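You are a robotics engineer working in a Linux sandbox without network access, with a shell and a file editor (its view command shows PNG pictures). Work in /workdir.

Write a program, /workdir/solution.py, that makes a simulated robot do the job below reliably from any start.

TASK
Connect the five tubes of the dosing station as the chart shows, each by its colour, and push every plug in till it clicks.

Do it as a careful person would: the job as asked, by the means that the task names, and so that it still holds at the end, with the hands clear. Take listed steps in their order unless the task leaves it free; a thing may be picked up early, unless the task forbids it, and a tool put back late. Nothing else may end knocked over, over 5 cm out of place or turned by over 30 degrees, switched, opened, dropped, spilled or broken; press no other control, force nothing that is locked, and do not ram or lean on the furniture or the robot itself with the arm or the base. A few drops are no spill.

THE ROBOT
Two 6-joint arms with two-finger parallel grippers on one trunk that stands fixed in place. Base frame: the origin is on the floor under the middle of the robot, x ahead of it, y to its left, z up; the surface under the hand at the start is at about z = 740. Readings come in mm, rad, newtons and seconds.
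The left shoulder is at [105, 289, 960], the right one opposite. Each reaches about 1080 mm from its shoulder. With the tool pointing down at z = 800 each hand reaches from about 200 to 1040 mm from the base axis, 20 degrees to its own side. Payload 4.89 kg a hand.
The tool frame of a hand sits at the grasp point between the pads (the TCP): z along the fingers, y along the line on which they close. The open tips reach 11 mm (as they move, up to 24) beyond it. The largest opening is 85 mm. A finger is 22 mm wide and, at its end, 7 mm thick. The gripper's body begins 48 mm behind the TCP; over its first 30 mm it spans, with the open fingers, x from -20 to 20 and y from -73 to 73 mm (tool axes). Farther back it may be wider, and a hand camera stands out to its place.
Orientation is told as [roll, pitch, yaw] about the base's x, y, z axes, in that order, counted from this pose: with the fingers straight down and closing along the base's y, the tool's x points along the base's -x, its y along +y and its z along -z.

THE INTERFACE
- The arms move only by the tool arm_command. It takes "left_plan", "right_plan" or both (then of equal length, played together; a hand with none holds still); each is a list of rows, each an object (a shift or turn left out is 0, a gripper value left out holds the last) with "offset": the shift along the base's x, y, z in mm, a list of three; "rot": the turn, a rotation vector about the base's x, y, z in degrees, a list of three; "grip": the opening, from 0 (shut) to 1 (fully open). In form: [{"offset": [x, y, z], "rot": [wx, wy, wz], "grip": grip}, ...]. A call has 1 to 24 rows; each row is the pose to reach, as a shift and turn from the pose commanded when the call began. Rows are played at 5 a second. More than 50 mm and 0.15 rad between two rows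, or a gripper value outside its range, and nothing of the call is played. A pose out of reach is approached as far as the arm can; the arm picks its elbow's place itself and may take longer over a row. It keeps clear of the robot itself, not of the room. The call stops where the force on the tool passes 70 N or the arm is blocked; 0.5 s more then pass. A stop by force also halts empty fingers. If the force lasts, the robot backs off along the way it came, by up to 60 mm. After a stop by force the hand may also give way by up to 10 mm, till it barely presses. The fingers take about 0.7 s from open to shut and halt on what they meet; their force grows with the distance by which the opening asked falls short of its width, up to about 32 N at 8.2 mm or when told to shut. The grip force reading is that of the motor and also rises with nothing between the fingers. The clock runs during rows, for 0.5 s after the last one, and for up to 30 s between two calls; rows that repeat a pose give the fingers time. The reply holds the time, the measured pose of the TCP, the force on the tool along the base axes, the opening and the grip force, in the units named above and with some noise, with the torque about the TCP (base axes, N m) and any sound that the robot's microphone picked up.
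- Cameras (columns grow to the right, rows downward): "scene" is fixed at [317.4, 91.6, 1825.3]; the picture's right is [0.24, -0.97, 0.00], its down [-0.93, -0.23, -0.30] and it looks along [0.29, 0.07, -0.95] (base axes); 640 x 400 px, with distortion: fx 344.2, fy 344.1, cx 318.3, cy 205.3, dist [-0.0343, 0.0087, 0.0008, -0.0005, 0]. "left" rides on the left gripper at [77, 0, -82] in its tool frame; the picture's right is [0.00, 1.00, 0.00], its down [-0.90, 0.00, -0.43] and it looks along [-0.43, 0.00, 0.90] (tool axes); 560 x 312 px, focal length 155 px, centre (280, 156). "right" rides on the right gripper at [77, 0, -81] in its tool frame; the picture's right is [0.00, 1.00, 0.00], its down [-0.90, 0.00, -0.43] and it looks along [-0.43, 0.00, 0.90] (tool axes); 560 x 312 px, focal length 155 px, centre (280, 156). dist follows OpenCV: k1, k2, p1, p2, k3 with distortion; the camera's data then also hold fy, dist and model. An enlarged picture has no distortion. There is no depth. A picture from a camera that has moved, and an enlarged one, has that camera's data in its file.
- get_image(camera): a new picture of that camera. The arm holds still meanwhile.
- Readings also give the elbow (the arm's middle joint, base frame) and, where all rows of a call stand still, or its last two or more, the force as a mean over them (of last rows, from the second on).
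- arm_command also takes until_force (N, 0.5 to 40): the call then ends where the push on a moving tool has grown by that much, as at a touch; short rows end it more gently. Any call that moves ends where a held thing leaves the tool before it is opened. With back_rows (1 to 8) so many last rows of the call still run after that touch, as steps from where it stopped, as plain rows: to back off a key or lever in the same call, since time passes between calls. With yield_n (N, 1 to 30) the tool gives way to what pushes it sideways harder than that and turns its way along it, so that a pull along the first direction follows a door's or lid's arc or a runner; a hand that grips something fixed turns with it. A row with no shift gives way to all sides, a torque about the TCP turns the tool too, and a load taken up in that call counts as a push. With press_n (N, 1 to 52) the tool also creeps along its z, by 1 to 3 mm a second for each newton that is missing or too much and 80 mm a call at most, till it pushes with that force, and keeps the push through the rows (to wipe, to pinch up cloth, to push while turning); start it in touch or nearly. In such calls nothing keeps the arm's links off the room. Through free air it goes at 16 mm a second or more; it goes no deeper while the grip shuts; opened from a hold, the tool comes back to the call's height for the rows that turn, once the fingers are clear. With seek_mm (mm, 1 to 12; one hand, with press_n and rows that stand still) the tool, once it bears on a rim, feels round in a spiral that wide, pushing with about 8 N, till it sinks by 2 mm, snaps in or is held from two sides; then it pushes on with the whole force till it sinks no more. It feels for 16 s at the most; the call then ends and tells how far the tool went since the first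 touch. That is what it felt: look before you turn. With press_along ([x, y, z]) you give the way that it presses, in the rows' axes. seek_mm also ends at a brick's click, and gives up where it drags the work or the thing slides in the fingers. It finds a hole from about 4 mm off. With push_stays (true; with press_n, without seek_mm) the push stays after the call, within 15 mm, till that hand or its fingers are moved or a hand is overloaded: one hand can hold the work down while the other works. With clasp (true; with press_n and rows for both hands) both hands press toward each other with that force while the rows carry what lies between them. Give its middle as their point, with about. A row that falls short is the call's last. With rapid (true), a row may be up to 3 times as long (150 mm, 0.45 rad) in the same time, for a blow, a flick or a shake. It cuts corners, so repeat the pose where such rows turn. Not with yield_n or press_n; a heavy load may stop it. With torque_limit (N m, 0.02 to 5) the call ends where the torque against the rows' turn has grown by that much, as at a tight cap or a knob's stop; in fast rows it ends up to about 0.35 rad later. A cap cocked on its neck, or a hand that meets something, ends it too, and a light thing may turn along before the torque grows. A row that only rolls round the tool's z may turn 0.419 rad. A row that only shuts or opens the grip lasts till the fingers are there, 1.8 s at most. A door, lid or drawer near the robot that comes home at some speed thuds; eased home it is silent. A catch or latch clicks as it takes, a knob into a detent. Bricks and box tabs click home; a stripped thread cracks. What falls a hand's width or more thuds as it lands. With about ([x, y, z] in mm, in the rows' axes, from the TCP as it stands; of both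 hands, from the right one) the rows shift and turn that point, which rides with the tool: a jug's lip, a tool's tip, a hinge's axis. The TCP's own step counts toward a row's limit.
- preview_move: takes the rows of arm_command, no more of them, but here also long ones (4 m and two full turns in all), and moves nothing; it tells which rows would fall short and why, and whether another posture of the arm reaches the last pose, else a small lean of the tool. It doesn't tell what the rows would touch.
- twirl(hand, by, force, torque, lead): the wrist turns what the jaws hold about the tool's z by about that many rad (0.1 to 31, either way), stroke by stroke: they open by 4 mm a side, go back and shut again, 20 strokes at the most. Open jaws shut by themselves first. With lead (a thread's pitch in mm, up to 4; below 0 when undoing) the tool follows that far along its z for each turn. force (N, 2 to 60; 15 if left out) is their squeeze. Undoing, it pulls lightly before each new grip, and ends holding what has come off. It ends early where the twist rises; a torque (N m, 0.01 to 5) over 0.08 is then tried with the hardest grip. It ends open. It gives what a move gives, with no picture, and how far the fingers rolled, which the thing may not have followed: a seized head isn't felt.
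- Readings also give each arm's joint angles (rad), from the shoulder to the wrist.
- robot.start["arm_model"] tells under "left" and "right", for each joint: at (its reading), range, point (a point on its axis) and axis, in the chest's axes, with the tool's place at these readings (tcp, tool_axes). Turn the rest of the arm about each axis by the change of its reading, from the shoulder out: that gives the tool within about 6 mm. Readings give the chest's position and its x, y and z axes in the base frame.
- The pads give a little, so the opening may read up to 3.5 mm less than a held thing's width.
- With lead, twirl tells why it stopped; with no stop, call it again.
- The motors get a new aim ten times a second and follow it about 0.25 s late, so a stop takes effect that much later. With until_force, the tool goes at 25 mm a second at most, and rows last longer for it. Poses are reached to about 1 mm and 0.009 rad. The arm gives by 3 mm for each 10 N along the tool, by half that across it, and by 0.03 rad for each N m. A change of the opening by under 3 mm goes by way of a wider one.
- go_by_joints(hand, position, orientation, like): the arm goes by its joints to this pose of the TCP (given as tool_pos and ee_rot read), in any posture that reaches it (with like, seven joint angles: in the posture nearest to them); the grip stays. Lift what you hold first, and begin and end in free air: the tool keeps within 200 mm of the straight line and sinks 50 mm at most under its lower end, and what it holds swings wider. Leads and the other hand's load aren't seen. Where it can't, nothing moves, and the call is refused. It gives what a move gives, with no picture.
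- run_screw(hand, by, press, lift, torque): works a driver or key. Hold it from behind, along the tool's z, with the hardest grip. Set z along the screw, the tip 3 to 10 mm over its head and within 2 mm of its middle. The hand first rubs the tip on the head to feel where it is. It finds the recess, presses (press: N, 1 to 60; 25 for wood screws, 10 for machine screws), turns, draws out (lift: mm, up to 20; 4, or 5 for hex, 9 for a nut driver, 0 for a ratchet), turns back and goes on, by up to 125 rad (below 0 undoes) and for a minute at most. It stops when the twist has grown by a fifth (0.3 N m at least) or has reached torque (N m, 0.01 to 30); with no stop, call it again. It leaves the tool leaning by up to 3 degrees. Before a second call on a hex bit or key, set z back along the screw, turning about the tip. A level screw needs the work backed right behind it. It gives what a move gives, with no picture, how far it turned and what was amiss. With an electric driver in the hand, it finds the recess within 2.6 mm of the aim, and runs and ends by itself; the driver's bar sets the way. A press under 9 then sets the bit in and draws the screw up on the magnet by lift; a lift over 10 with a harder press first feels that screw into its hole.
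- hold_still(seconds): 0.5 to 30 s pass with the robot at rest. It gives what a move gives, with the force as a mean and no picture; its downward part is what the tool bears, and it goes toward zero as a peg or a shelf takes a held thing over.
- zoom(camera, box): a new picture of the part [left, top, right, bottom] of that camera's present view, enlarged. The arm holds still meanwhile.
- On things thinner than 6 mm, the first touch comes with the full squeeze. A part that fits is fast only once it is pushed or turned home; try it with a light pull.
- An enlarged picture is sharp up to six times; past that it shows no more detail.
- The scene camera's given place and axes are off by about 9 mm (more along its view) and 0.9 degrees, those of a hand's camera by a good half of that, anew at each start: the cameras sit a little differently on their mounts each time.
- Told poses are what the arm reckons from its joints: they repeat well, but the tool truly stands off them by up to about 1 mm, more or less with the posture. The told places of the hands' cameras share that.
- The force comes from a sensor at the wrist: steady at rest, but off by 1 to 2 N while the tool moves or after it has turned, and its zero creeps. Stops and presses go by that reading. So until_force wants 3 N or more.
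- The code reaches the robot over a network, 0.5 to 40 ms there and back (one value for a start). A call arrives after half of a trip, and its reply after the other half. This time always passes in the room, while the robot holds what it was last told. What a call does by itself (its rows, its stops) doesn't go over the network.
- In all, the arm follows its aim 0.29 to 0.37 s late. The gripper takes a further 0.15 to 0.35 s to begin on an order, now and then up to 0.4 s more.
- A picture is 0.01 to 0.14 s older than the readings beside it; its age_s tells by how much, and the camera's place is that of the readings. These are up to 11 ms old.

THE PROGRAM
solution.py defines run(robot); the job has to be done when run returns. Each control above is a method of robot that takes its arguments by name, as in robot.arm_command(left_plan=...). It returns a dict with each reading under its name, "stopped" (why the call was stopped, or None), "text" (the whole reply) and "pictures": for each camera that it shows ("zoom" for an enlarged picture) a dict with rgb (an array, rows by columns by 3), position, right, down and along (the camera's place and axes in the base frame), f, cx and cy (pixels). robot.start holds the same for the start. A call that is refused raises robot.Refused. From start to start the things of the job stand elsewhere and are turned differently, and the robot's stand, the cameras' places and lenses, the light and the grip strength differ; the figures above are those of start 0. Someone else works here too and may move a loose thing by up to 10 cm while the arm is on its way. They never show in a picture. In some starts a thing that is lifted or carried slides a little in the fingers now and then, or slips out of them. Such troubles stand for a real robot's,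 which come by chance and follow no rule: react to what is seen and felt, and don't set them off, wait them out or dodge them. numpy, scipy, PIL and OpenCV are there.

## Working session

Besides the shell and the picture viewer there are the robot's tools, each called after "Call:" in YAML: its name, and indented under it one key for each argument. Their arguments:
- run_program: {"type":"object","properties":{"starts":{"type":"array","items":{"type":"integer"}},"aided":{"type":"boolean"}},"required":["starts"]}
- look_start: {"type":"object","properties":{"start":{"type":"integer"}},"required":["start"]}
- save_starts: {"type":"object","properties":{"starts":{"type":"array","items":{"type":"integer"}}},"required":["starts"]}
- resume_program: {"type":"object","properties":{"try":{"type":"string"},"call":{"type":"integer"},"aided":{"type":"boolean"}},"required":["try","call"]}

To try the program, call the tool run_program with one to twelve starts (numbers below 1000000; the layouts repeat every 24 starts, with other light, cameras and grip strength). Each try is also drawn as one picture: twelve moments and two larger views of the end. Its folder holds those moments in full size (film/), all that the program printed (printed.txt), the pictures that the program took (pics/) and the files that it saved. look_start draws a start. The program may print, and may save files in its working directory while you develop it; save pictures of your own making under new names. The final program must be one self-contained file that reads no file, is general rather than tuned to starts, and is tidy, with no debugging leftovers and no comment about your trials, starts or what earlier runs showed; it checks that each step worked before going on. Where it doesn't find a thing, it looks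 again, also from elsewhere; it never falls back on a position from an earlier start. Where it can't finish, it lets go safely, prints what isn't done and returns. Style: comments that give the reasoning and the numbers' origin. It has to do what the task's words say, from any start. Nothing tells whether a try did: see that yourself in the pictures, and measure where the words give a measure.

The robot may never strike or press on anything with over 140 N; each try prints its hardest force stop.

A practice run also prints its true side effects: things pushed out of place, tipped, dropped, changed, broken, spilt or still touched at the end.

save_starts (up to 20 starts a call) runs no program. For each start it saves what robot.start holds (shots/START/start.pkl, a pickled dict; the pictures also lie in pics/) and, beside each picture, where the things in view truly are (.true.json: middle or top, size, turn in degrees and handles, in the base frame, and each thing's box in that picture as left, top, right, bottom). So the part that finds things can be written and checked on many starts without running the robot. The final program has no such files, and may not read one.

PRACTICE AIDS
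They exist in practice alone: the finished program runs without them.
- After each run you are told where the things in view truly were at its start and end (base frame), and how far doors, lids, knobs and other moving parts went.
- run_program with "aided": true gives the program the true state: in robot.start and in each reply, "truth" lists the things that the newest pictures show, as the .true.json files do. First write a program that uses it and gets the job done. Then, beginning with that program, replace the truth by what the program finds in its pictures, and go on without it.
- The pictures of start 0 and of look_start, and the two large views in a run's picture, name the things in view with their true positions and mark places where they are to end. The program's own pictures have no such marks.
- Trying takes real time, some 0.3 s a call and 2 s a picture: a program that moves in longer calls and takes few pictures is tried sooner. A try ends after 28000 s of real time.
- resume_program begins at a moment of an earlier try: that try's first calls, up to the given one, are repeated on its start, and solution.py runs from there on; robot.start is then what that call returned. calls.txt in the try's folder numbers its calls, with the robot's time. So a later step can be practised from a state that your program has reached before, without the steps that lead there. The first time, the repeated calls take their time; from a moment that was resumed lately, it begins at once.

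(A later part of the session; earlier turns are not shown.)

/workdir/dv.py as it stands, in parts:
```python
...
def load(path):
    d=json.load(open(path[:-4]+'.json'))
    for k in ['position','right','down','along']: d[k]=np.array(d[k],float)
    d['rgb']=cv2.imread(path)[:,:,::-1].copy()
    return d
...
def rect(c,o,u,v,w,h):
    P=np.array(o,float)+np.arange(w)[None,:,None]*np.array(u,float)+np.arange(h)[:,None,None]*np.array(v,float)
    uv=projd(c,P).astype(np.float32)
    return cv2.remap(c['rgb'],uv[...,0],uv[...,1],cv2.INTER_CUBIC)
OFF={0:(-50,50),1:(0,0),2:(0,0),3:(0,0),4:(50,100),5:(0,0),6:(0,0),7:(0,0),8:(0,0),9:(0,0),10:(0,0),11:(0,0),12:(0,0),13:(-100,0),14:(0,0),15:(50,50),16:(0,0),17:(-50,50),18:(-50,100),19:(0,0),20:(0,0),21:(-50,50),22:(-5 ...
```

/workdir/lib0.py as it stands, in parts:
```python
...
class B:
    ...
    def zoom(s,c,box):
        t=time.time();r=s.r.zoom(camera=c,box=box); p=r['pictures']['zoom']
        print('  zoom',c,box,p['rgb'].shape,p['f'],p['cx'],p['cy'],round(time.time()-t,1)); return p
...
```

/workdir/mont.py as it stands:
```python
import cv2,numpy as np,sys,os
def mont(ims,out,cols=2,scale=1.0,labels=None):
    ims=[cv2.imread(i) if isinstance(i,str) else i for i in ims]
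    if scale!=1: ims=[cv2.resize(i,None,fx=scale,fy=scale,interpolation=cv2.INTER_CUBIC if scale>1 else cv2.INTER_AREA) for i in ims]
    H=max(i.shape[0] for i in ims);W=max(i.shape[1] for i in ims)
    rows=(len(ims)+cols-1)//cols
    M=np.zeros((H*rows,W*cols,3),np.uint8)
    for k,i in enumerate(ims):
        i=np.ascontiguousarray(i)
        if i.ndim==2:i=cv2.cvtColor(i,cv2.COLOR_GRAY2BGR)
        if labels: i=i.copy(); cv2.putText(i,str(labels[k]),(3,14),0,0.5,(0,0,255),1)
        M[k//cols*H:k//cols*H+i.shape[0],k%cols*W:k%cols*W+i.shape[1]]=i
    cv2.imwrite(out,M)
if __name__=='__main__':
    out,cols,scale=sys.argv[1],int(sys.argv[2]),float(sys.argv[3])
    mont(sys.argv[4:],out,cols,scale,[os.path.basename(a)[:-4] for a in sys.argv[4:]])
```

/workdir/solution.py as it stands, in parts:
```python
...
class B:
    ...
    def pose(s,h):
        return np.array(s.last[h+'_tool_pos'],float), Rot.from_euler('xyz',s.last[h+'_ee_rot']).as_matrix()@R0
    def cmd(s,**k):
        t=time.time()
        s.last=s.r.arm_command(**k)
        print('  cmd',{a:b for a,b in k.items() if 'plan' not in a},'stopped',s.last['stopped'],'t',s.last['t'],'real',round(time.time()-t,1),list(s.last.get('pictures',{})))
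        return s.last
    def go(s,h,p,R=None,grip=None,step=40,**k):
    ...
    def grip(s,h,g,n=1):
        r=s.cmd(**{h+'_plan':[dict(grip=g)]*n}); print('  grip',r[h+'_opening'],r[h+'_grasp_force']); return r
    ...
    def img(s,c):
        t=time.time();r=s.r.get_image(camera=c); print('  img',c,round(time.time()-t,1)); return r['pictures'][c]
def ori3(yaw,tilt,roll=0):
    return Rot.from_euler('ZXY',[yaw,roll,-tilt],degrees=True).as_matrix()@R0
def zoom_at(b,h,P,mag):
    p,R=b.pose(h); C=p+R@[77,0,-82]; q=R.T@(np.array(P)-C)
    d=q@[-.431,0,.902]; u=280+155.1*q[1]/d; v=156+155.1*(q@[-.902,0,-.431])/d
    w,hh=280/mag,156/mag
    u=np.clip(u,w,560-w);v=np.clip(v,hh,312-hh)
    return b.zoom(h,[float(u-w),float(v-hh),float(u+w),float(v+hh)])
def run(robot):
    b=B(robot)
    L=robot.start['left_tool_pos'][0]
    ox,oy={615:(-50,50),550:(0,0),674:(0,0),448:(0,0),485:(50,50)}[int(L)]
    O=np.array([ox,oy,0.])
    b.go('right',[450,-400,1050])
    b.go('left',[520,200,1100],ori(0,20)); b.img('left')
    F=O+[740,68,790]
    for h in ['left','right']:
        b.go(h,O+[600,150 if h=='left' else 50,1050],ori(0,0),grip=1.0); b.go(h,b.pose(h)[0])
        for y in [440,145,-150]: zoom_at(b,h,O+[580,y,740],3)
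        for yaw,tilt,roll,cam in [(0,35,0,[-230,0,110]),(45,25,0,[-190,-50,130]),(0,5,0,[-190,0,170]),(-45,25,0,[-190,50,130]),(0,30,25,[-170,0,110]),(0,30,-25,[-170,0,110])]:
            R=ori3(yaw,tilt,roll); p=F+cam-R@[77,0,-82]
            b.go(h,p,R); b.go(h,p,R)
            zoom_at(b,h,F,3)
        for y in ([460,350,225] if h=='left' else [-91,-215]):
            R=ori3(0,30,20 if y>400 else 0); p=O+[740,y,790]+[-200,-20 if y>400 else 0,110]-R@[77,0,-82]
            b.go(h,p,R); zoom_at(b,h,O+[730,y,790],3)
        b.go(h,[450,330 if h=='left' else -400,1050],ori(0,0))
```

View /workdir/v/a.png

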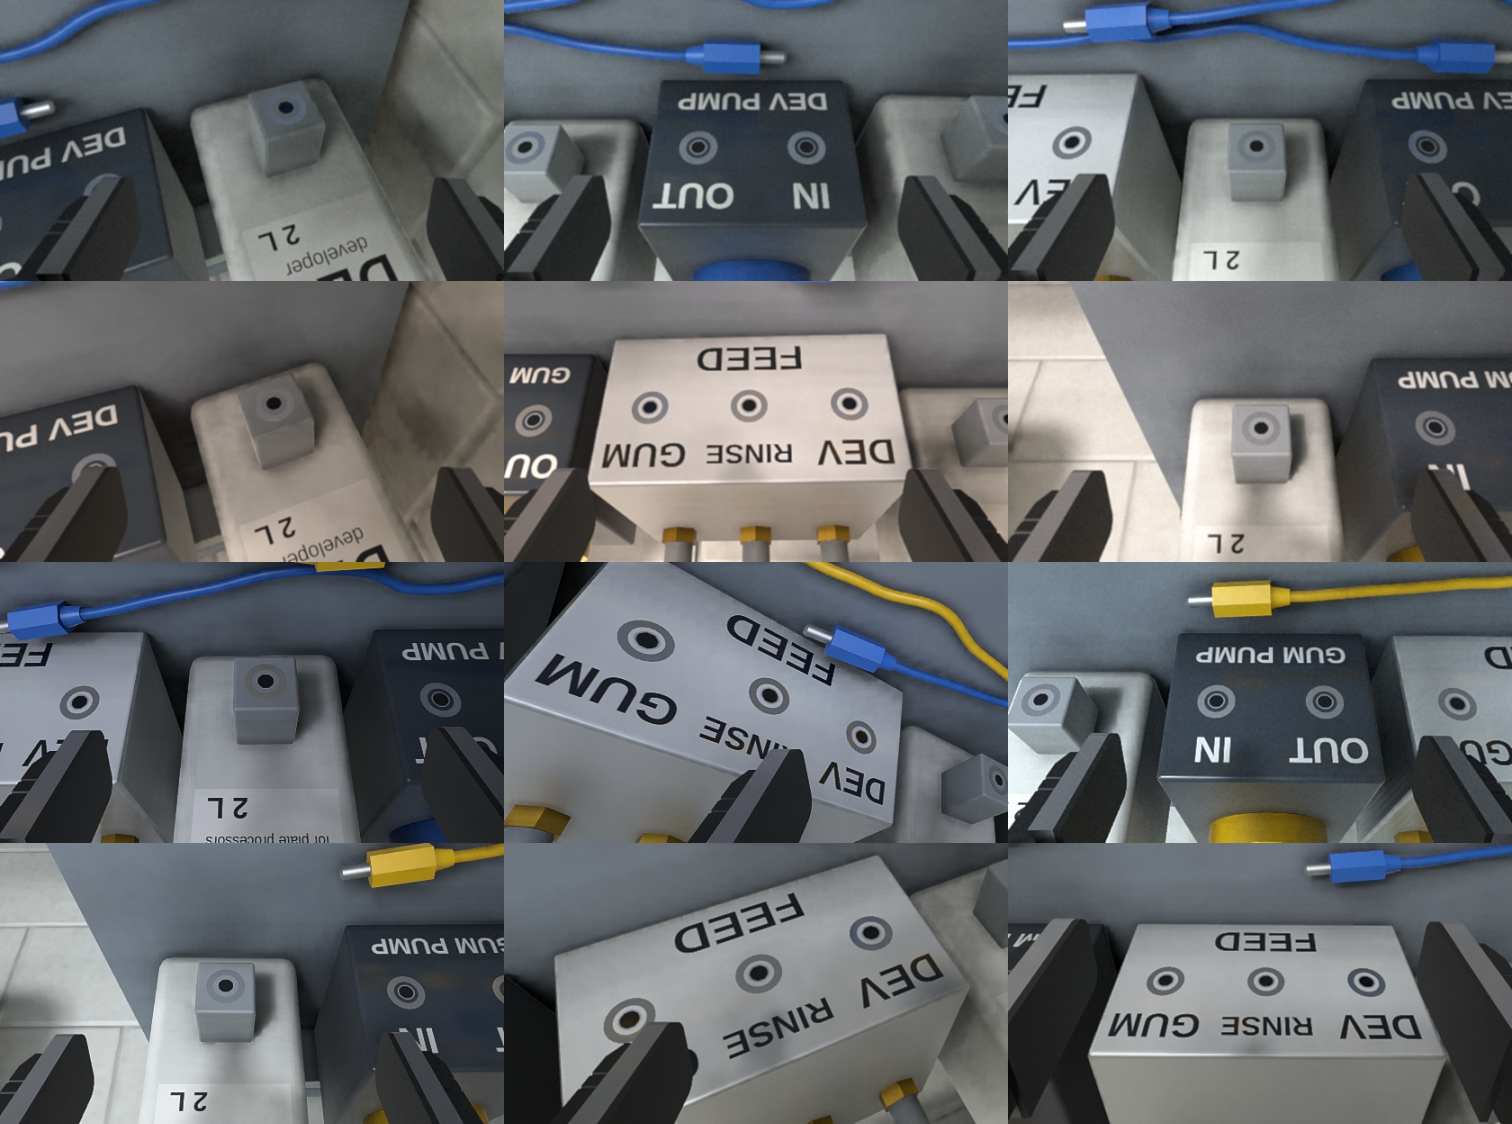

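```bash
cd /workdir; mkdir -p src; cat > src/10_geom.py <<'EOF'
UP = np.array([0., 0., 1.])
TOOL_DOWN = np.diag([-1., 1., -1.])     # the tool's axes at roll = pitch = yaw = 0


def unit(v):
    return v / np.linalg.norm(v, axis=-1, keepdims=True)


def heading(deg, pitch=0.0):
    """Unit vector at this angle from the base's x, pitched up by so many degrees."""
    a, p = np.radians(deg), np.radians(pitch)
    return np.array([np.cos(a) * np.cos(p), np.sin(a) * np.cos(p), np.sin(p)])


def angle_of(v):
    return float(np.degrees(np.arctan2(v[1], v[0])))


def wrap(deg):
    return (deg + 180.0) % 360.0 - 180.0


def tool_axes(yaw, tilt=0.0, roll=0.0):
    """The hand faces along yaw, leans back by tilt and, about the facing line, to the right by roll."""
    return Rotation.from_euler('ZXY', [yaw, roll, -tilt], degrees=True).as_matrix() @ TOOL_DOWN


class View:
    """A picture with its camera; fix is the mount's error (turn and shift in the camera's axes)."""

    def __init__(self, picture, fix=None):
        self.rgb = np.asarray(picture['rgb'], np.float32)
        self.f = float(picture['f'])
        # The given centre counts from the picture's edge, OpenCV from the first pixel's middle.
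        self.centre = np.array([picture['cx'], picture['cy']], float) - 0.5
        u, _, vt = np.linalg.svd(np.array([picture[k] for k in ('right', 'down', 'along')], float).T)
        self.told = np.array(picture['position'], float), u @ vt
        self.correct(np.zeros(6) if fix is None else fix)

    def correct(self, fix):
        place, axes = self.told
        self.place = place + axes @ fix[3:]
        self.axes = axes @ Rotation.from_rotvec(fix[:3]).as_matrix()

    def project(self, points):
        q = (np.asarray(points, float) - self.place) @ self.axes
        return self.centre + self.f * q[..., :2] / np.maximum(q[..., 2:], 1e-3)

    def ray(self, pixel):
        xy = (np.asarray(pixel, float) - self.centre) / self.f
        return unit(np.concatenate([xy, np.ones_like(xy[..., :1])], -1) @ self.axes.T)

    def at_height(self, point, z):
        """The point at height z that looks the same as the given one."""
        d = np.asarray(point, float) - self.place
        return self.place + d * (z - self.place[2]) / d[..., 2:]

    def sees(self, points, margin=0):
        uv = self.project(points)
        size = np.array(self.rgb.shape[1::-1]) - 1
        return np.all((uv >= margin) & (uv <= size - margin), -1)

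    def sample(self, points, image=None):
        """The picture's values at a two-dimensional array of points in space."""
        uv = np.clip(self.project(points), -9, 9999).astype(np.float32)
        return cv2.remap(self.rgb if image is None else image, uv[..., 0], uv[..., 1],
                         cv2.INTER_LINEAR, borderMode=cv2.BORDER_REPLICATE)


def grid(origin, down, across, rows, columns):
    return (np.asarray(origin, float) + np.arange(rows)[:, None, None] * np.asarray(down, float)
            + np.arange(columns)[None, :, None] * np.asarray(across, float))


def peaks(score, size, floor, most):
    """Row and column of the highest local maxima."""
    rows, columns = np.nonzero((score == ndimage.maximum_filter(score, size)) & (score > floor))
    best = np.argsort(-score[rows, columns])[:most]
    return list(zip(rows[best], columns[best]))


def peak_index(values):
    """Where each row has its maximum, to a fraction of a sample, and that maximum."""
    k = np.clip(np.argmax(values, 1), 1, values.shape[1] - 2)
    a, b, c = (values[np.arange(len(k)), k + j] for j in (-1, 0, 1))
    return k + np.clip(0.5 * (a - c) / np.minimum(a - 2 * b + c, -1e-9), -1, 1), b
EOF
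cat > src/00_head.py <<'EOF'
import itertools

import cv2
import numpy as np
from scipy import ndimage
from scipy.optimize import least_squares
from scipy.spatial.transform import Rotation

TABLE_Z = 740.0
SOCKET_Z = TABLE_Z + 50
HOLE_R = 4.2
EOF
cat > src/20_holes.py <<'EOF'
def find_holes(view, near, yaw, across, along):
    """Socket holes seen within so many mm (sideways, up and down) of a point on a face.

    A socket is a black disc in a lighter ring. Gives each one's middle on the face's plane.
    """
    step, rim = 0.5, 11
    side = heading(yaw + 90)
    rows, columns = int(2 * (along + rim) / step), int(2 * (across + rim) / step)
    points = grid(near - UP * (along + rim) - side * (across + rim), UP * step, side * step, rows, columns)
    grey = np.log(view.rgb.mean(2) + 12)
    face = view.sample(points, grey)
    y, x = np.mgrid[-20:21, -20:21] * step
    r, sector = np.hypot(x, y), ((np.arctan2(y, x) / np.pi + 1) * 4).astype(int) % 8

    def mean_over(mask):
        return cv2.filter2D(face, -1, (mask / mask.sum()).astype(np.float32))

    score = np.min([mean_over((r > 4.5) & (r < 9) & (sector == k)) for k in range(8)], 0) - mean_over(r < 3)
    score[~view.sees(points, 4)] = 0
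    edge = int(rim / step)
    score = np.pad(score[edge:-edge, edge:-edge], edge)
    holes = [fit_hole(view, grey, points[at], side) for at in peaks(score, 13, 0.1, 12)]
    return [hole for hole in holes if hole is not None]


def fit_hole(view, grey, middle, side):
    """Fits a circle to the black disc's edge; None if it is no round disc of a socket's size."""
    angles = np.linspace(0, 2 * np.pi, 36, endpoint=False)
    spokes = np.stack([np.cos(angles), np.sin(angles)], 1)
    radii = np.arange(1.5, 6.6, 0.125)
    plane = np.array([side, UP])
    for _ in range(3):
        profile = view.sample(middle + (spokes @ plane)[:, None] * radii[:, None], grey)
        index, _ = peak_index(ndimage.gaussian_filter1d(profile, 2, axis=1, order=1, mode='nearest'))
        found = radii[0] + 0.125 * index
        terms = np.column_stack([spokes, np.ones(len(angles))])
        weight = np.ones(len(angles))
        for _ in range(4):
            fit = np.linalg.lstsq(terms * weight[:, None], found * weight, rcond=None)[0]
            miss = np.abs(found - terms @ fit)
            weight = 1 / np.sqrt(1 + (miss / 0.2) ** 2)
        middle = middle + fit[:2] @ plane
    inside = profile[:, radii < fit[2] - 1.2]
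    is_dark = inside.size > 0 and np.exp(inside.mean()) - 12 < 70
    print('      hole', middle.round(1), 'r %.2f miss %.2f dark %.0f' % (fit[2], np.percentile(miss, 80), np.exp(inside.mean()) - 12)) if VERBOSE else 0  #DBG
    if is_dark and abs(fit[2] / HOLE_R - 1) < 0.25 and np.percentile(miss, 80) < 0.35:
        return middle
    return None
EOF
cat > ld.py <<'EOF'
import glob,warnings
VERBOSE=False
for _f in sorted(glob.glob('/workdir/src/*.py')):
    exec(compile(open(_f).read(),_f,'exec'))
EOF
cat > t_cal.py <<'EOF'
from dv import *
import ld; from ld import *
np.set_printoptions(suppress=True,precision=2,linewidth=170)
FIX={}
for s in [0,10,12,15]:
    f=sorted(glob.glob(f'runs/005_start{s}/pics/*zoom.png')); O=np.array([*OFF[s],0.])
    for h,fs in [('left',f[3:9]),('right',f[15:21])]:
        F=O+[740,68,790]; obs=[]; V=[]
        for n in fs:
            v=View(load(n)); V.append(v)
            for k in (-1,0,1):
                H=find_holes(v,F+[0,56*k,0],0,14,14)
                if len(H)==1: obs.append((v,k,v.project(H[0])))
                else: print('  miss',n,k,len(H))
        def res(x):
            for v in V: v.correct(x[:6])
            r=[]
            for v,k,uv in obs:
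                P=np.array([x[6],x[7],x[10]])+heading(90+x[8])*k*x[9]
                r+=list((v.project(P)-uv)*np.linalg.norm(P-v.place)/v.f/0.4)
            return np.r_[r,x[:3]/0.01,x[3:6]/4,(x[10]-790)/ZS]
        for ZS in [100,0.7]:
            o=least_squares(res,np.r_[np.zeros(6),F[:2],0,56,790],x_scale='jac')
            sd=np.sqrt(np.diag(np.linalg.inv(o.jac.T@o.jac)))
            print(s,h,len(obs),np.degrees(o.x[:3]),o.x[3:6],o.x[6:]-[*O[:2],0,0,0],'rms',round(np.std(o.fun[:-7])*.4,2),'sd',np.degrees(sd[:3]),sd[3:6],sd[10].round(1))
        FIX[s,h]=o.x[:6]
pickle.dump(FIX,open('fix.pkl','wb'))
EOF
python3 t_cal.py
```

```text
0 left 18 [ 0.73  0.26 -0.11] [ 0.1   4.15 -5.79] [736.08  68.04   1.26  56.05 790.57] rms 0.09 sd [0.15 0.19 0.08] [0.8  0.71 0.54] 0.9
0 left 18 [ 0.73  0.26 -0.11] [ 0.1   4.02 -5.94] [736.41  68.04   1.26  56.2  790.22] rms 0.09 sd [0.15 0.19 0.08] [0.8  0.67 0.45] 0.6
0 right 18 [ 0.7   0.06 -0.04] [-0.36 -1.2  -9.09] [736.6   70.34   1.17  56.31 789.58] rms 0.16 sd [0.15 0.19 0.08] [0.82 0.73 0.58] 0.9
0 right 18 [ 0.7   0.06 -0.04] [-0.36 -1.09 -8.97] [736.35  70.34   1.17  56.19 789.85] rms 0.16 sd [0.15 0.19 0.08] [0.82 0.67 0.47] 0.6
  miss runs/005_start10/pics/019_zoom.png -1 0
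  miss runs/005_start10/pics/019_zoom.png 0 0
  miss runs/005_start10/pics/019_zoom.png 1 0
  miss runs/005_start10/pics/023_zoom.png 1 0
  miss runs/005_start10/pics/026_zoom.png 1 0
10 left 13 [-0.05  0.38 -0.07] [1.67 1.52 2.08] [719.72  67.36   2.32  55.72 791.89] rms 0.05 sd [0.27 0.24 0.1 ] [0.95 0.79 0.65] 1.7
10 left 13 [ 0.12  0.33 -0.05] [1.89 1.52 1.59] [721.11  67.34   2.29  56.39 790.28] rms 0.1 sd [0.22 0.24 0.1 ] [0.93 0.8  0.44] 0.6
  miss runs/005_start10/pics/051_zoom.png 1 0
  miss runs/005_start10/pics/054_zoom.png -1 0
  miss runs/005_start10/pics/054_zoom.png 0 0
  miss runs/005_start10/pics/054_zoom.png 1 0
  miss runs/005_start10/pics/058_zoom.png 1 0
  miss runs/005_start10/pics/065_zoom.png 1 0
10 right 12 [-0.28 -0.13  0.14] [ 0.17 -0.06  0.66] [720.4   70.14   2.24  55.79 789.99] rms 0.05 sd [0.33 0.23 0.12] [0.91 0.96 0.74] 1.6
10 right 12 [-0.28 -0.13  0.14] [ 0.17 -0.06  0.67] [720.39  70.14   2.25  55.79 790.  ] rms 0.05 sd [0.26 0.23 0.12] [0.91 0.94 0.5 ] 0.6
12 left 18 [-0.27 -0.38  0.61] [-3.75  5.63  3.54] [740.25  71.4   -0.13  56.35 790.25] rms 0.1 sd [0.15 0.18 0.08] [0.74 0.69 0.49] 0.9
12 left 18 [-0.27 -0.38  0.61] [-3.76  5.58  3.49] [740.41  71.41  -0.13  56.41 790.09] rms 0.1 sd [0.15 0.18 0.08] [0.74 0.64 0.41] 0.6
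12 right 18 [-0.62 -0.19 -0.41] [-2.26  2.79 -5.33] [739.12  72.89  -0.15  56.05 790.08] rms 0.08 sd [0.15 0.18 0.08] [0.79 0.72 0.53] 0.9
12 right 18 [-0.62 -0.19 -0.41] [-2.26  2.77 -5.35] [739.17  72.89  -0.15  56.08 790.03] rms 0.08 sd [0.15 0.18 0.08] [0.79 0.67 0.45] 0.6
15 left 18 [-0.03 -0.21 -0.34] [0.58 4.28 8.31] [739.45  72.46  -0.09  55.74 791.32] rms 0.13 sd [0.15 0.18 0.08] [0.71 0.69 0.44] 0.9
15 left 18 [-0.04 -0.21 -0.34] [0.58 3.97 8.06] [740.22  72.49  -0.08  56.09 790.49] rms 0.15 sd [0.15 0.18 0.08] [0.71 0.63 0.39] 0.6
15 right 18 [0.23 0.34 0.14] [ 5.38 -0.84 -6.59] [739.94  70.92   0.18  55.57 790.1 ] rms 0.11 sd [0.15 0.19 0.08] [0.81 0.73 0.57] 0.9
15 right 18 [0.23 0.34 0.14] [ 5.38 -0.87 -6.61] [740.    70.93   0.18  55.6  790.03] rms 0.11 sd [0.15 0.19 0.08] [0.81 0.67 0.46] 0.6
```

```bash
cd /workdir; python3 - <<'EOF'
from dv import *
from ld import *
import re,ast
np.set_printoptions(suppress=True,precision=2,linewidth=170)
for s in [0,12]:
    f=sorted(glob.glob(f'runs/005_start{s}/pics/*zoom.png')); i=0
    for l in open(f'runs/005_start{s}/printed.txt'):
        if l.startswith('  at'):
            a=[ast.literal_eval(x) for x in re.findall(r'\[.*?\]',l)]
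        if l.startswith('  zoom'):
            v=View(load(f[i])); i+=1
            R=Rotation.from_euler('xyz',a[1]).as_matrix()@TOOL_DOWN
            if i in (2,3,14,15) or (s==12 and i>12): continue
            print(s,i,np.array(a[1]),R.T@(v.place-a[0]),v.place-a[0]-R@[77.2,0,-81.7], np.degrees(Rotation.from_matrix(R.T@v.axes@np.array([[0,1,0],[-.9026,0,-.4305],[-.4305,0,.9026]])).as_rotvec()))
FIX=pickle.load(open('fix.pkl','rb'))
ims=[]
for s,h in [(0,'left'),(10,'right'),(12,'left'),(15,'right')]:
    f=sorted(glob.glob(f'runs/005_start{s}/pics/*zoom.png')); O=np.array([*OFF[s],0.])
    G=grid(O+[790,620,746],[-1,0,0],[0,-1,0],420,960); M=np.zeros((420,960,3),np.uint8)
    for n in (f[:3] if h=='left' else f[12:15]):
        v=View(load(n),FIX[s,h]); m=v.sees(G); M[m]=v.sample(G)[m]
    ims.append(M[:,:,::-1])
mont(ims,'v/a.png',2,0.8)
EOF
```

```text
0 1 [-0.01 -0.   -0.  ] [ 77.44  -0.83 -81.85] [-0.24 -0.83  0.16] [ 0.02 -0.   -0.11]
0 4 [ 0.   -0.61  0.  ] [ 77.19  -0.64 -82.49] [-0.44 -0.64  0.65] [-0.01 -0.02 -0.1 ]
0 5 [ 0.   -0.44  0.78] [ 77.54   0.35 -82.36] [-0.66 -0.17  0.46] [ 0.09  0.01 -0.09]
0 6 [ 0.   -0.08  0.  ] [ 77.46  -0.85 -82.07] [-0.29 -0.85  0.35] [ 0.05 -0.05 -0.06]
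0 7 [ 0.   -0.44 -0.78] [ 76.83  -1.02 -82.03] [-0.59 -0.86  0.46] [-0.07 -0.03 -0.07]
0 8 [ 0.5  -0.47 -0.24] [ 77.19  -0.52 -82.61] [-0.45 -0.81  0.5 ] [-0.04 -0.06 -0.18]
0 9 [-0.5  -0.46  0.24] [ 77.46  -0.77 -81.55] [-0.15 -0.81  0.09] [ 0.06 -0.12 -0.03]
0 10 [ 0.39 -0.49 -0.2 ] [ 77.26  -0.55 -82.3 ] [-0.36 -0.68  0.28] [-0.01 -0.06 -0.1 ]
0 11 [ 0.01 -0.52  0.  ] [ 77.15  -0.57 -82.35] [-0.28 -0.58  0.59] [ 0.06 -0.01 -0.09]
0 12 [ 0.   -0.52  0.  ] [ 76.94  -0.85 -82.45] [-0.15 -0.86  0.77] [ 0.01 -0.08 -0.09]
0 13 [ 0.  0. -0.] [ 77.7    1.33 -81.1 ] [-0.5   1.33 -0.6 ] [ 0.02 -0.05 -0.12]
0 16 [-0.01 -0.61  0.  ] [ 77.55   1.2  -81.82] [-0.35  1.2  -0.11] [-0.04 -0.07 -0.13]
0 17 [ 0.   -0.43  0.79] [ 76.34   1.93 -80.98] [-0.61  2.13 -0.29] [ 0.03 -0.04 -0.09]
0 18 [ 0.   -0.09  0.  ] [ 77.69   1.1  -81.79] [-0.5   1.1   0.05] [ 0.04 -0.05 -0.07]
0 19 [ 0.   -0.43 -0.78] [ 78.44   0.52 -82.09] [-0.54  1.28 -0.17] [ 0.01 -0.08 -0.04]
0 20 [ 0.49 -0.47 -0.24] [ 77.79   1.47 -81.  ] [-0.15  1.71 -0.21] [-0.02 -0.06 -0.13]
0 21 [-0.5  -0.47  0.24] [ 77.13   1.43 -82.31] [-0.25  1.53 -0.1 ] [ 0.03 -0.1  -0.06]
0 22 [-0.   -0.52  0.01] [ 77.78   1.23 -81.9 ] [-0.61  1.23 -0.12] [-0.04 -0.05 -0.06]
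0 23 [ 0.01 -0.52 -0.01] [ 77.47   1.47 -81.93] [-0.34  1.47  0.07] [ 0.02 -0.   -0.07]
12 1 [-0.   -0.01  0.  ] [ 77.49  -0.63 -81.89] [-0.29 -0.63  0.19] [-0.08  0.01  0.1 ]
12 4 [ 0.   -0.61 -0.  ] [ 77.29  -0.67 -82.09] [-0.3  -0.68  0.27] [0.06 0.04 0.08]
12 5 [ 0.   -0.44  0.79] [ 77.62   0.06 -82.18] [-0.45 -0.37  0.26] [-0.01 -0.06  0.08]
12 6 [-0.   -0.09 -0.  ] [ 77.76  -0.53 -82.07] [-0.59 -0.53  0.32] [-0.    0.03  0.04]
12 7 [-0.01 -0.44 -0.78] [ 76.69  -0.42 -81.64] [ 0.05 -0.64  0.17] [0.03 0.02 0.12]
12 8 [ 0.49 -0.47 -0.24] [ 76.99   0.16 -82.46] [-0.19 -0.17  0.76] [ 0.   -0.06  0.01]
12 9 [-0.5  -0.47  0.24] [ 77.16  -0.99 -81.74] [ 0.01 -0.87  0.47] [-0.03 -0.05  0.07]
12 10 [ 0.4  -0.48 -0.19] [ 77.12  -0.51 -82.19] [-0.17 -0.63  0.26] [0.07 0.03 0.09]
12 11 [ 0.01 -0.53 -0.  ] [ 77.05  -0.65 -82.  ] [-0.02 -0.65  0.33] [0.04 0.02 0.06]
12 12 [-0.   -0.53  0.  ] [ 77.08  -0.53 -82.2 ] [-0.15 -0.53  0.5 ] [0.01 0.02 0.05]
```

View /workdir/v/a.png

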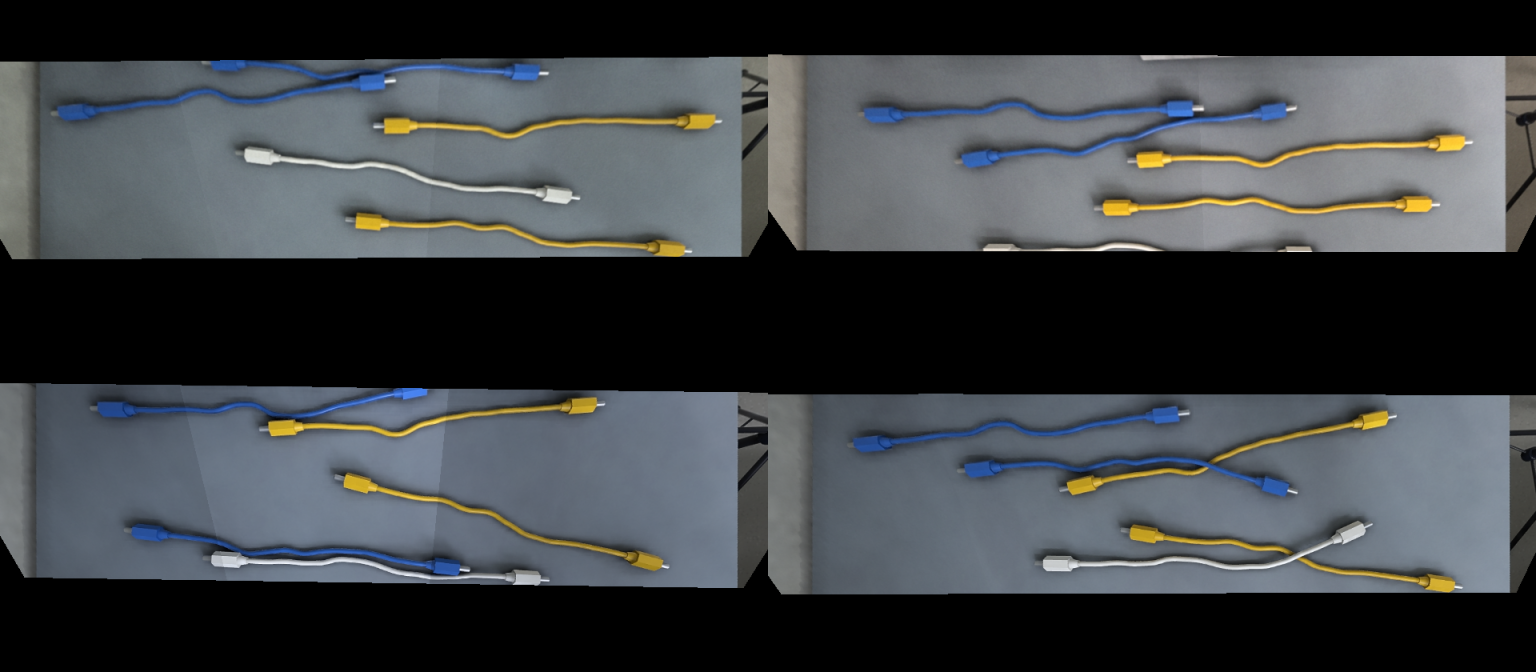

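```bash
cd /workdir
python3 - <<'EOF'
s=open('solution.py').read()
s=s[:s.index('def run(robot)')]
s='LOG=open("log.txt","w")\nimport builtins\ndef print(*a): builtins.print(*a,file=LOG,flush=True)\n'+s
s+='''
def run(robot):
    b=B(robot); h='right'
    F=np.array([735,70,790.])
    b.go('left',[450,380,1120])
    for yaw,tilt,roll,cam in [(0,35,0,[-230,0,110]),(45,25,0,[-190,-50,130]),(0,5,0,[-190,0,170]),(-45,25,0,[-190,50,130]),(0,30,25,[-170,0,110]),(0,30,-25,[-170,0,110])]:
        R=ori3(yaw,tilt,roll); p=F+cam-R@[77,0,-82]
        b.go(h,p,R); zoom_at(b,h,F,3)
    S=np.array([700.6,-213.8,790])
    R=ori3(0,30); b.go(h,S+[-200,0,110]-R@[77,0,-82],R); zoom_at(b,h,S,4)
    R=ori3(0,10); b.go(h,S+[-140,0,200]-R@[77,0,-82],R); zoom_at(b,h,S,4)
    b.go(h,[560,-200,900],ori3(0,0),grip=0.32); b.go(h,[560,-200,900]); b.zoom('scene',[200,0,480,330])
    b.go(h,[560,-200,900],ori3(-90,0)); b.zoom('scene',[200,0,480,330])
    P=np.array([508,-129,748.]); R=ori3(-92,10); G=P-R[:,2]*15-[0,0,-1.5]
    for dz in [130,45]:
        b.go(h,G+[0,0,dz],R); zoom_at(b,h,P,6)
    b.go(h,G,R);b.grip(h,0); b.go(h,G+[0,0,80]); b.zoom(h,[225,150,335,211])
    R=ori3(-3,10); n=np.array([np.cos(.052),-np.sin(.052),0]); G=S-27.5*n-R[:,2]*15+[0,0,1.5]
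    b.go(h,G-n*45+[0,0,40],R,step=25); b.go(h,G-n*45,R); b.zoom(h,[190,155,370,255])
    b.go(h,G-n*20,R); b.zoom(h,[190,155,370,255])
    b.go(h,G-n*4,R);b.go(h,G-n*4,R); b.zoom(h,[190,155,370,255])
    for i in range(20):
        r=b.cmd(right_plan=[dict(offset=list(n*1.5))]*3)
        print('PUSH',r['right_tool_pos'],r['right_ee_rot'],r['right_ft_force'],r.get('heard'))
        if r.get('heard'): break
    b.zoom(h,[190,155,370,255]); b.zoom('scene',[330,180,560,390])
    for i in range(5):
        r=b.cmd(right_plan=[dict(offset=list(-n*1.5))]*3)
        print('PULL',r['right_tool_pos'],r['right_ee_rot'],r['right_ft_force'],r.get('heard'))
        if r['right_ft_force'][0]>7: break
    b.grip(h,0.35); p,_=b.pose(h); b.go(h,p+[-15,0,80]); b.go(h,[550,-100,1000],ori3(0,0)); b.img(h)
'''
open('solution.py','w').write(s)
EOF
```

```text
(no output)
```

Call:
run_program:
  starts: [8]

```text
start 8: the program ran to its end; ended at 65 s after 62 calls; force stops 0; side effects: none; picture: runs/006_start8/film.png
truly, at the start (base frame, mm): blue tube middle [657.0, 245.0, 745.0]; blue plug middle [637.0, 431.0, 748.0], turned 6.0 degrees; blue plug middle [675.0, 58.0, 748.0], turned 6.0 degrees; blue tube middle [581.0, 317.0, 745.0]; blue plug middle [590.0, 504.0, 748.0], turned -3.0 degrees; blue plug middle [573.0, 129.0, 748.0], turned -3.0 degrees; white tube middle [593.0, 132.0, 745.0]; white plug middle [619.0, 318.0, 748.0], turned -8.0 degrees; white plug middle [568.0, -54.0, 748.0], turned -8.0 degrees; yellow tube middle [596.0, -18.0, 745.0]; yellow plug middle [628.0, 166.0, 748.0], turned -14.0 degrees; yellow plug middle [576.0, -205.0, 748.0], turned -6.0 degrees; yellow tube middle [515.0, 59.0, 745.0]; yellow plug middle [522.0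, 246.0, 748.0], turned -2.0 degrees; yellow plug middle [508.0, -129.0, 748.0], turned -2.0 degrees; gum can middle [780.0, -218.0, 851.0], turned -93.0 degrees
truly, at the end (base frame, mm): blue tube middle [657.0, 245.0, 745.0]; blue plug middle [637.0, 431.0, 748.0], turned 6.0 degrees; blue plug middle [675.0, 58.0, 748.0], turned 6.0 degrees; blue tube middle [581.0, 317.0, 745.0]; blue plug middle [590.0, 504.0, 748.0], turned -3.0 degrees; blue plug middle [573.0, 129.0, 748.0], turned -3.0 degrees; white tube middle [593.0, 132.0, 745.0]; white plug middle [619.0, 318.0, 748.0], turned -8.0 degrees; white plug middle [568.0, -54.0, 748.0], turned -8.0 degrees; yellow tube middle [596.0, -18.0, 745.0]; yellow plug middle [628.0, 166.0, 748.0], turned -14.0 degrees; yellow plug middle [576.0, -205.0, 748.0], turned -6.0 degrees; yellow tube middle [562.0, -106.0, 758.0]; yellow plug middle [498.0, 65.0, 748.0], turned 11.0 degrees; yellow plug middle [687.0, -213.0, 789.0], turned 87.0 degrees; gum can middle [781.0, -218.0, 851.0], turned -93.0 degrees
```

```bash
cd /workdir/runs/006_start8; ls . pics/*.png | tr '\n' ' '; grep -E "PUSH|PULL|grip" log.txt; python3 - <<'EOF'
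import sys; sys.path.insert(0,'/workdir')
from dv import *
f=sorted(glob.glob('pics/*zoom.png'))
mont([f[i] for i in [8,9,17,6,7,11,13,14,15]],'/workdir/v/a.png',3,0.85)
EOF
```

```text
pics/000_left.png pics/000_right.png pics/000_scene.png pics/003_zoom.png pics/006_zoom.png pics/008_zoom.png pics/010_zoom.png pics/013_zoom.png pics/015_zoom.png pics/017_zoom.png pics/020_zoom.png pics/023_zoom.png pics/026_zoom.png pics/028_zoom.png pics/030_zoom.png pics/035_zoom.png pics/039_zoom.png pics/041_zoom.png pics/044_zoom.png pics/063_zoom.png pics/064_zoom.png pics/074_right.png  .: calls.txt film film.png log.txt pics printed.txt solution.py   grip 18.9 23.0
PUSH [667.6, -212.2, 806.4] [-0.001, -0.18, -0.045] [-0.8, -0.2, 0.9] None
PUSH [669.6, -212.4, 806.3] [-0.002, -0.18, -0.047] [-1.0, 0.4, 0.2] None
PUSH [671.0, -212.0, 806.2] [-0.002, -0.18, -0.046] [-0.8, 0.6, 0.8] None
PUSH [672.6, -212.3, 806.4] [0.0, -0.18, -0.047] [-1.6, 0.5, 0.6] None
PUSH [674.0, -212.3, 807.0] [0.0, -0.18, -0.045] [-2.4, 1.2, 1.8] None
PUSH [675.3, -212.5, 807.1] [-0.002, -0.178, -0.047] [-4.0, 0.0, 1.4] None
PUSH [675.7, -212.8, 807.2] [0.0, -0.176, -0.046] [-4.7, 2.2, 1.6] None
PUSH [677.2, -212.5, 807.1] [-0.002, -0.178, -0.047] [-4.2, -0.4, 1.6] None
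PUSH [679.3, -212.8, 807.0] [-0.002, -0.178, -0.047] [-4.3, 2.0, 3.5] None
PUSH [680.1, -212.7, 807.1] [-0.004, -0.176, -0.049] [-7.3, -0.7, 4.3] None
PUSH [680.7, -212.9, 807.2] [-0.004, -0.175, -0.047] [-9.6, -1.2, 4.6] None
PUSH [681.9, -212.8, 807.2] [-0.004, -0.173, -0.047] [-12.4, -0.7, 5.5] None
PUSH [683.5, -212.8, 807.1] [-0.004, -0.173, -0.047] [-10.4, -0.6, 5.0] None
PUSH [685.0, -213.0, 806.9] [-0.004, -0.173, -0.047] [-10.3, -0.5, 5.3] snap
PULL [685.0, -213.0, 806.8] [-0.002, -0.176, -0.047] [-5.5, 0.3, 4.6] None
PULL [685.0, -213.0, 806.8] [-0.002, -0.178, -0.047] [-1.5, 0.1, 4.0] None
PULL [684.9, -213.0, 806.7] [-0.004, -0.182, -0.049] [5.8, -0.7, 0.6] None
PULL [684.4, -213.1, 807.1] [-0.002, -0.183, -0.047] [9.0, 1.5, 0.2] None
  grip 30.4 0.0
```

View /workdir/v/a.png

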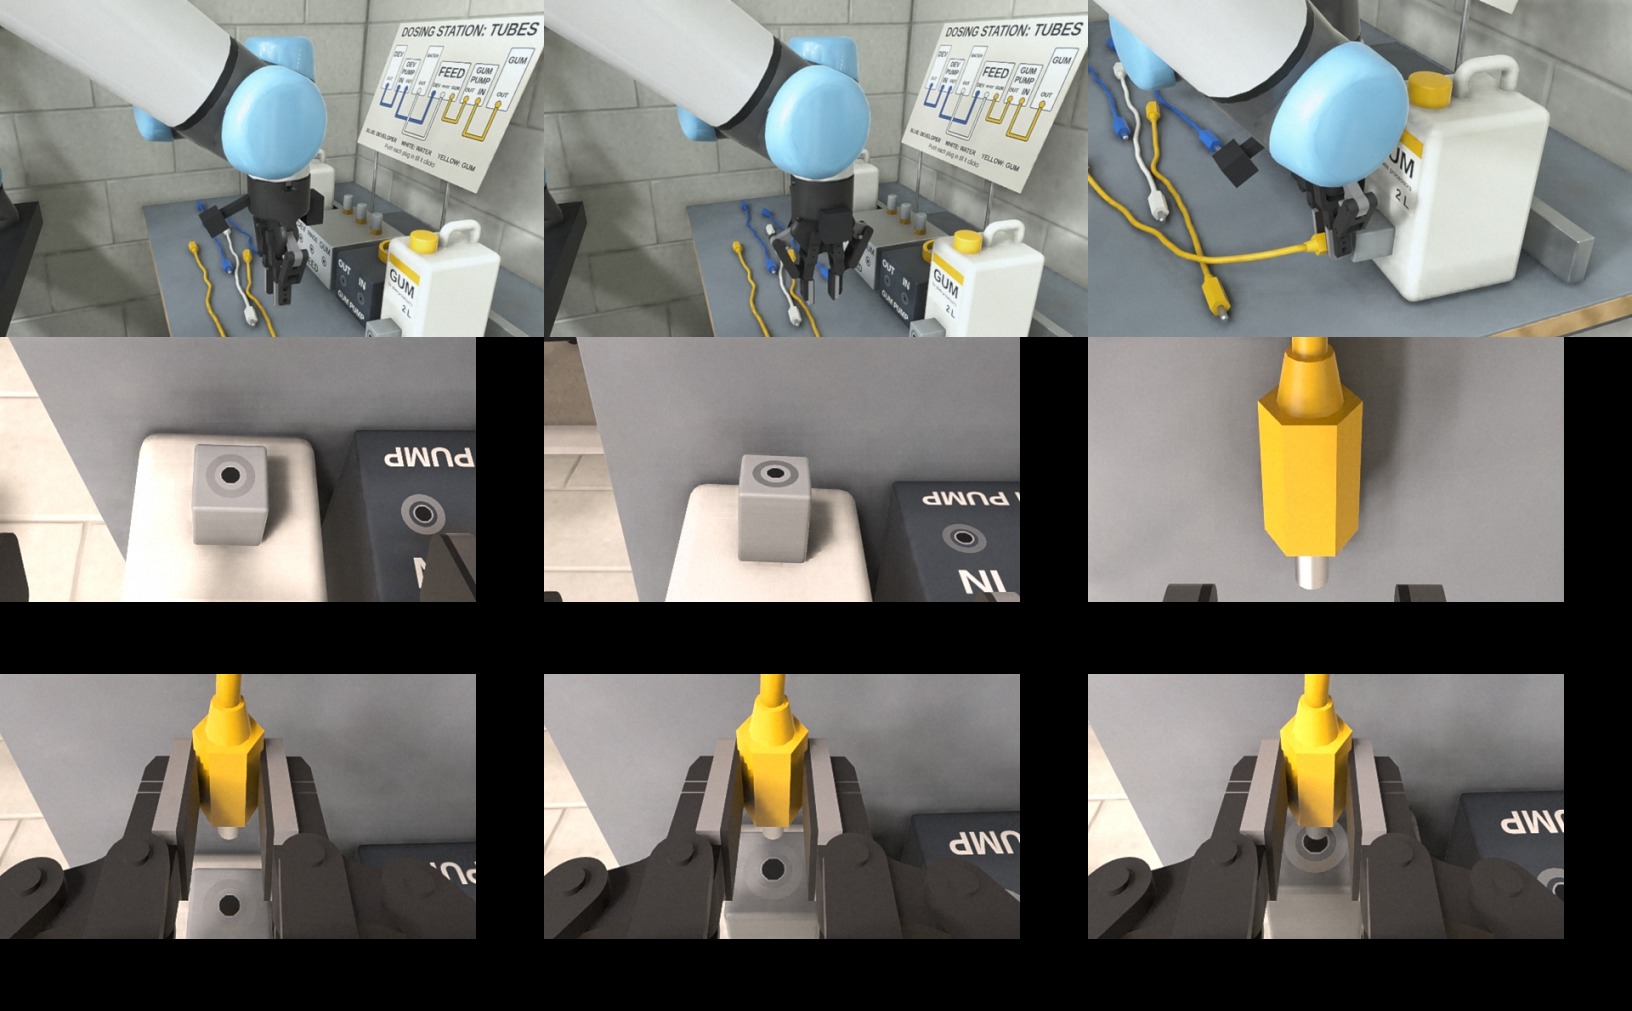

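```bash
cd /workdir; ls . src
cat > t_dim.py <<'EOF'
from dv import *
from ld import *
import re,ast
np.set_printoptions(suppress=True,precision=2,linewidth=170)
f=sorted(glob.glob('runs/006_start8/pics/*zoom.png'))
tcp=[]
for l in open('runs/006_start8/log.txt'):
    if l.startswith('  at'): a=[ast.literal_eval(x) for x in re.findall(r'\[.*?\]',l)]
    if l.startswith('PUSH'): a=[ast.literal_eval(x) for x in re.findall(r'\[.*?\]',l)]
    if l.startswith('  zoom'): tcp.append(a[:2])
def mk(i,fix=None):
    p=load(f[i]); A=np.array([p['right'],p['down'],p['along']]).T
    p['position']=np.array(tcp[i][0])+A@(np.array([[0,1,0],[-.9026,0,-.4305],[-.4305,0,.9026]])@[77.2,0,-81.7])
    return View(p,fix)
F=np.array([735,70,790.]);obs=[];V=[]
for i in range(6):
    v=mk(i);V.append(v)
    for k in (-1,0,1):
        H=find_holes(v,F+[0,56*k,0],0,18,18)
        if len(H)==1: obs.append((v,k,v.project(H[0])))
def res(x):
    for v in V: v.correct(x[:6])
    r=[]
    for v,k,uv in obs:
        P=np.array([x[6],x[7],x[10]])+heading(90+x[8])*k*x[9]
        r+=list((v.project(P)-uv)*np.linalg.norm(P-v.place)/v.f/0.4)
    return np.r_[r,x[:3]/0.01,x[3:6]/4,(x[10]-790)/.7]
o=least_squares(res,np.r_[np.zeros(6),F[:2],0,56,790],x_scale='jac'); fix=o.x[:6]
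print(len(obs),np.degrees(fix[:3]),o.x[3:],np.std(o.fun[:-7])*.4)
def T(ob):
    A=np.zeros((3,3));b=np.zeros(3)
    for v,uv in ob:
        d=v.ray(np.array(uv));M=np.eye(3)-np.outer(d,d);A+=M;b+=M@v.place
    return np.linalg.solve(A,b)
def px(c,r,x,y): return ((x-544*c)/.85-.5,(y-337*r)/.85-.5)
if __name__=='__main__':
    a,b=mk(6,fix),mk(7,fix)
    for n,p,q in [('hole',(230,475),(775,473)),('blk front top R',(192,507),(738,494)),('blk front top L',(268,508),(811,495)),('blk back top R',(195,544),(740,561)),('blk back top L',(262,546),(805,562)),('blk front bot',(195,444),(742,455))]:
        print(n,T([(a,px(0,1,*p)),(b,px(1,1,*q))]))
    for i in [6,7,13,14,15]:
        v=mk(i,fix); print([v.at_height(h,790) for h in find_holes(v,np.array([700.6,-213.8,790]),-3,15,15)],tcp[i])
    v=mk(11,fix)
    for n,p,z in [('front top',(1286,555),756),('front top',(1336,555),756),('rear top',(1280,425),756),('rear top',(1338,425),756),('rear side',(1258,403),748),('rear side',(1363,402),748),('front side',(1265,529),748),('front side',(1359,529),748),('tip top',(1312,590),751),('noz L',(1296,575),748),('noz R',(1329,575),748),('boot base',(1277,408),748),('boot base',(1344,408),748),('boot end',(1287,350),748),('boot end',(1335,350),748),('tube',(1292,340),748),('tube',(1328,340),748)]:
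        print(n,v.at_height(v.place+v.ray(np.array(px(2,1,*p))),z))
    ims=[]
    for i,u in [(8,[1,0,0]),(9,[1,0,0])]:
        c=load(f[i]); im=rect(c,[460,-200,1080],[.5,0,0],[0,0,-.5],400,430)[:,:,::-1].copy(); im=cv2.convertScaleAbs(im,alpha=1.8)
        for x in range(0,400,40): cv2.line(im,(x,0),(x,430),(0,0,255),1); cv2.putText(im,str(x//2-100),(x,425),0,.33,(0,255,255))
        for y in range(0,430,40): cv2.line(im,(0,y),(400,y),(0,0,255),1); cv2.putText(im,str(180-y//2),(0,y),0,.33,(0,255,255))
        ims.append(im)
    mont(ims,'v/a.png',2,1.2)
EOF
python3 t_dim.py
```

```text
.:
dv.py
fix.pkl
ld.py
lib0.py
mont.py
pics
runs
shots
solution.py
src
start0
t_cal.py
v

src:
00_head.py
10_geom.py
20_holes.py
18 [-0.17 -0.13 -0.09] [  3.27  -2.16   5.31 739.95  72.07  -0.22  56.07 789.96] 0.1631963635651821
hole [ 700.76 -214.03  789.78]
blk front top R [ 701.67 -229.59  804.09]
blk front top L [ 701.97 -198.34  804.32]
blk back top R [ 741.03 -230.77  804.94]
blk back top L [ 740.49 -199.71  806.03]
blk front bot [ 701.52 -229.82  774.01]
[array([ 700.52, -213.88,  790.  ])] [[607.1, -213.8, 867.9], [-0.002, -0.524, 0.0]]
[array([ 700.63, -213.57,  790.  ])] [[651.7, -213.4, 921.9], [-0.004, -0.174, -0.002]]
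[array([ 700.76, -213.56,  790.  ])] [[625.9, -210.0, 805.9], [0.002, -0.171, -0.047]]
[array([ 700.69, -213.49,  790.  ])] [[650.1, -210.7, 806.3], [0.0, -0.178, -0.056]]
[] [[667.0, -211.6, 806.2], [-0.001, -0.18, -0.045]]
front top [ 502.86 -140.7   756.  ]
front top [ 512.56 -141.04  756.  ]
rear top [ 503.75 -110.84  756.  ]
rear top [ 513.73 -111.19  756.  ]
rear side [ 499.37 -111.07  748.  ]
rear side [ 518.34 -111.53  748.  ]
front side [ 498.27 -140.69  748.  ]
front side [ 517.29 -141.35  748.  ]
tip top [ 507.19 -155.14  751.  ]
noz L [ 503.82 -153.57  748.  ]
noz R [ 510.81 -153.81  748.  ]
boot base [ 502.73 -112.24  748.  ]
boot base [ 514.88 -112.67  748.  ]
boot end [ 505.29 -100.62  748.  ]
boot end [ 513.58 -100.92  748.  ]
tube [506.27 -98.75 748.  ]
tube [512.44 -98.97 748.  ]
```

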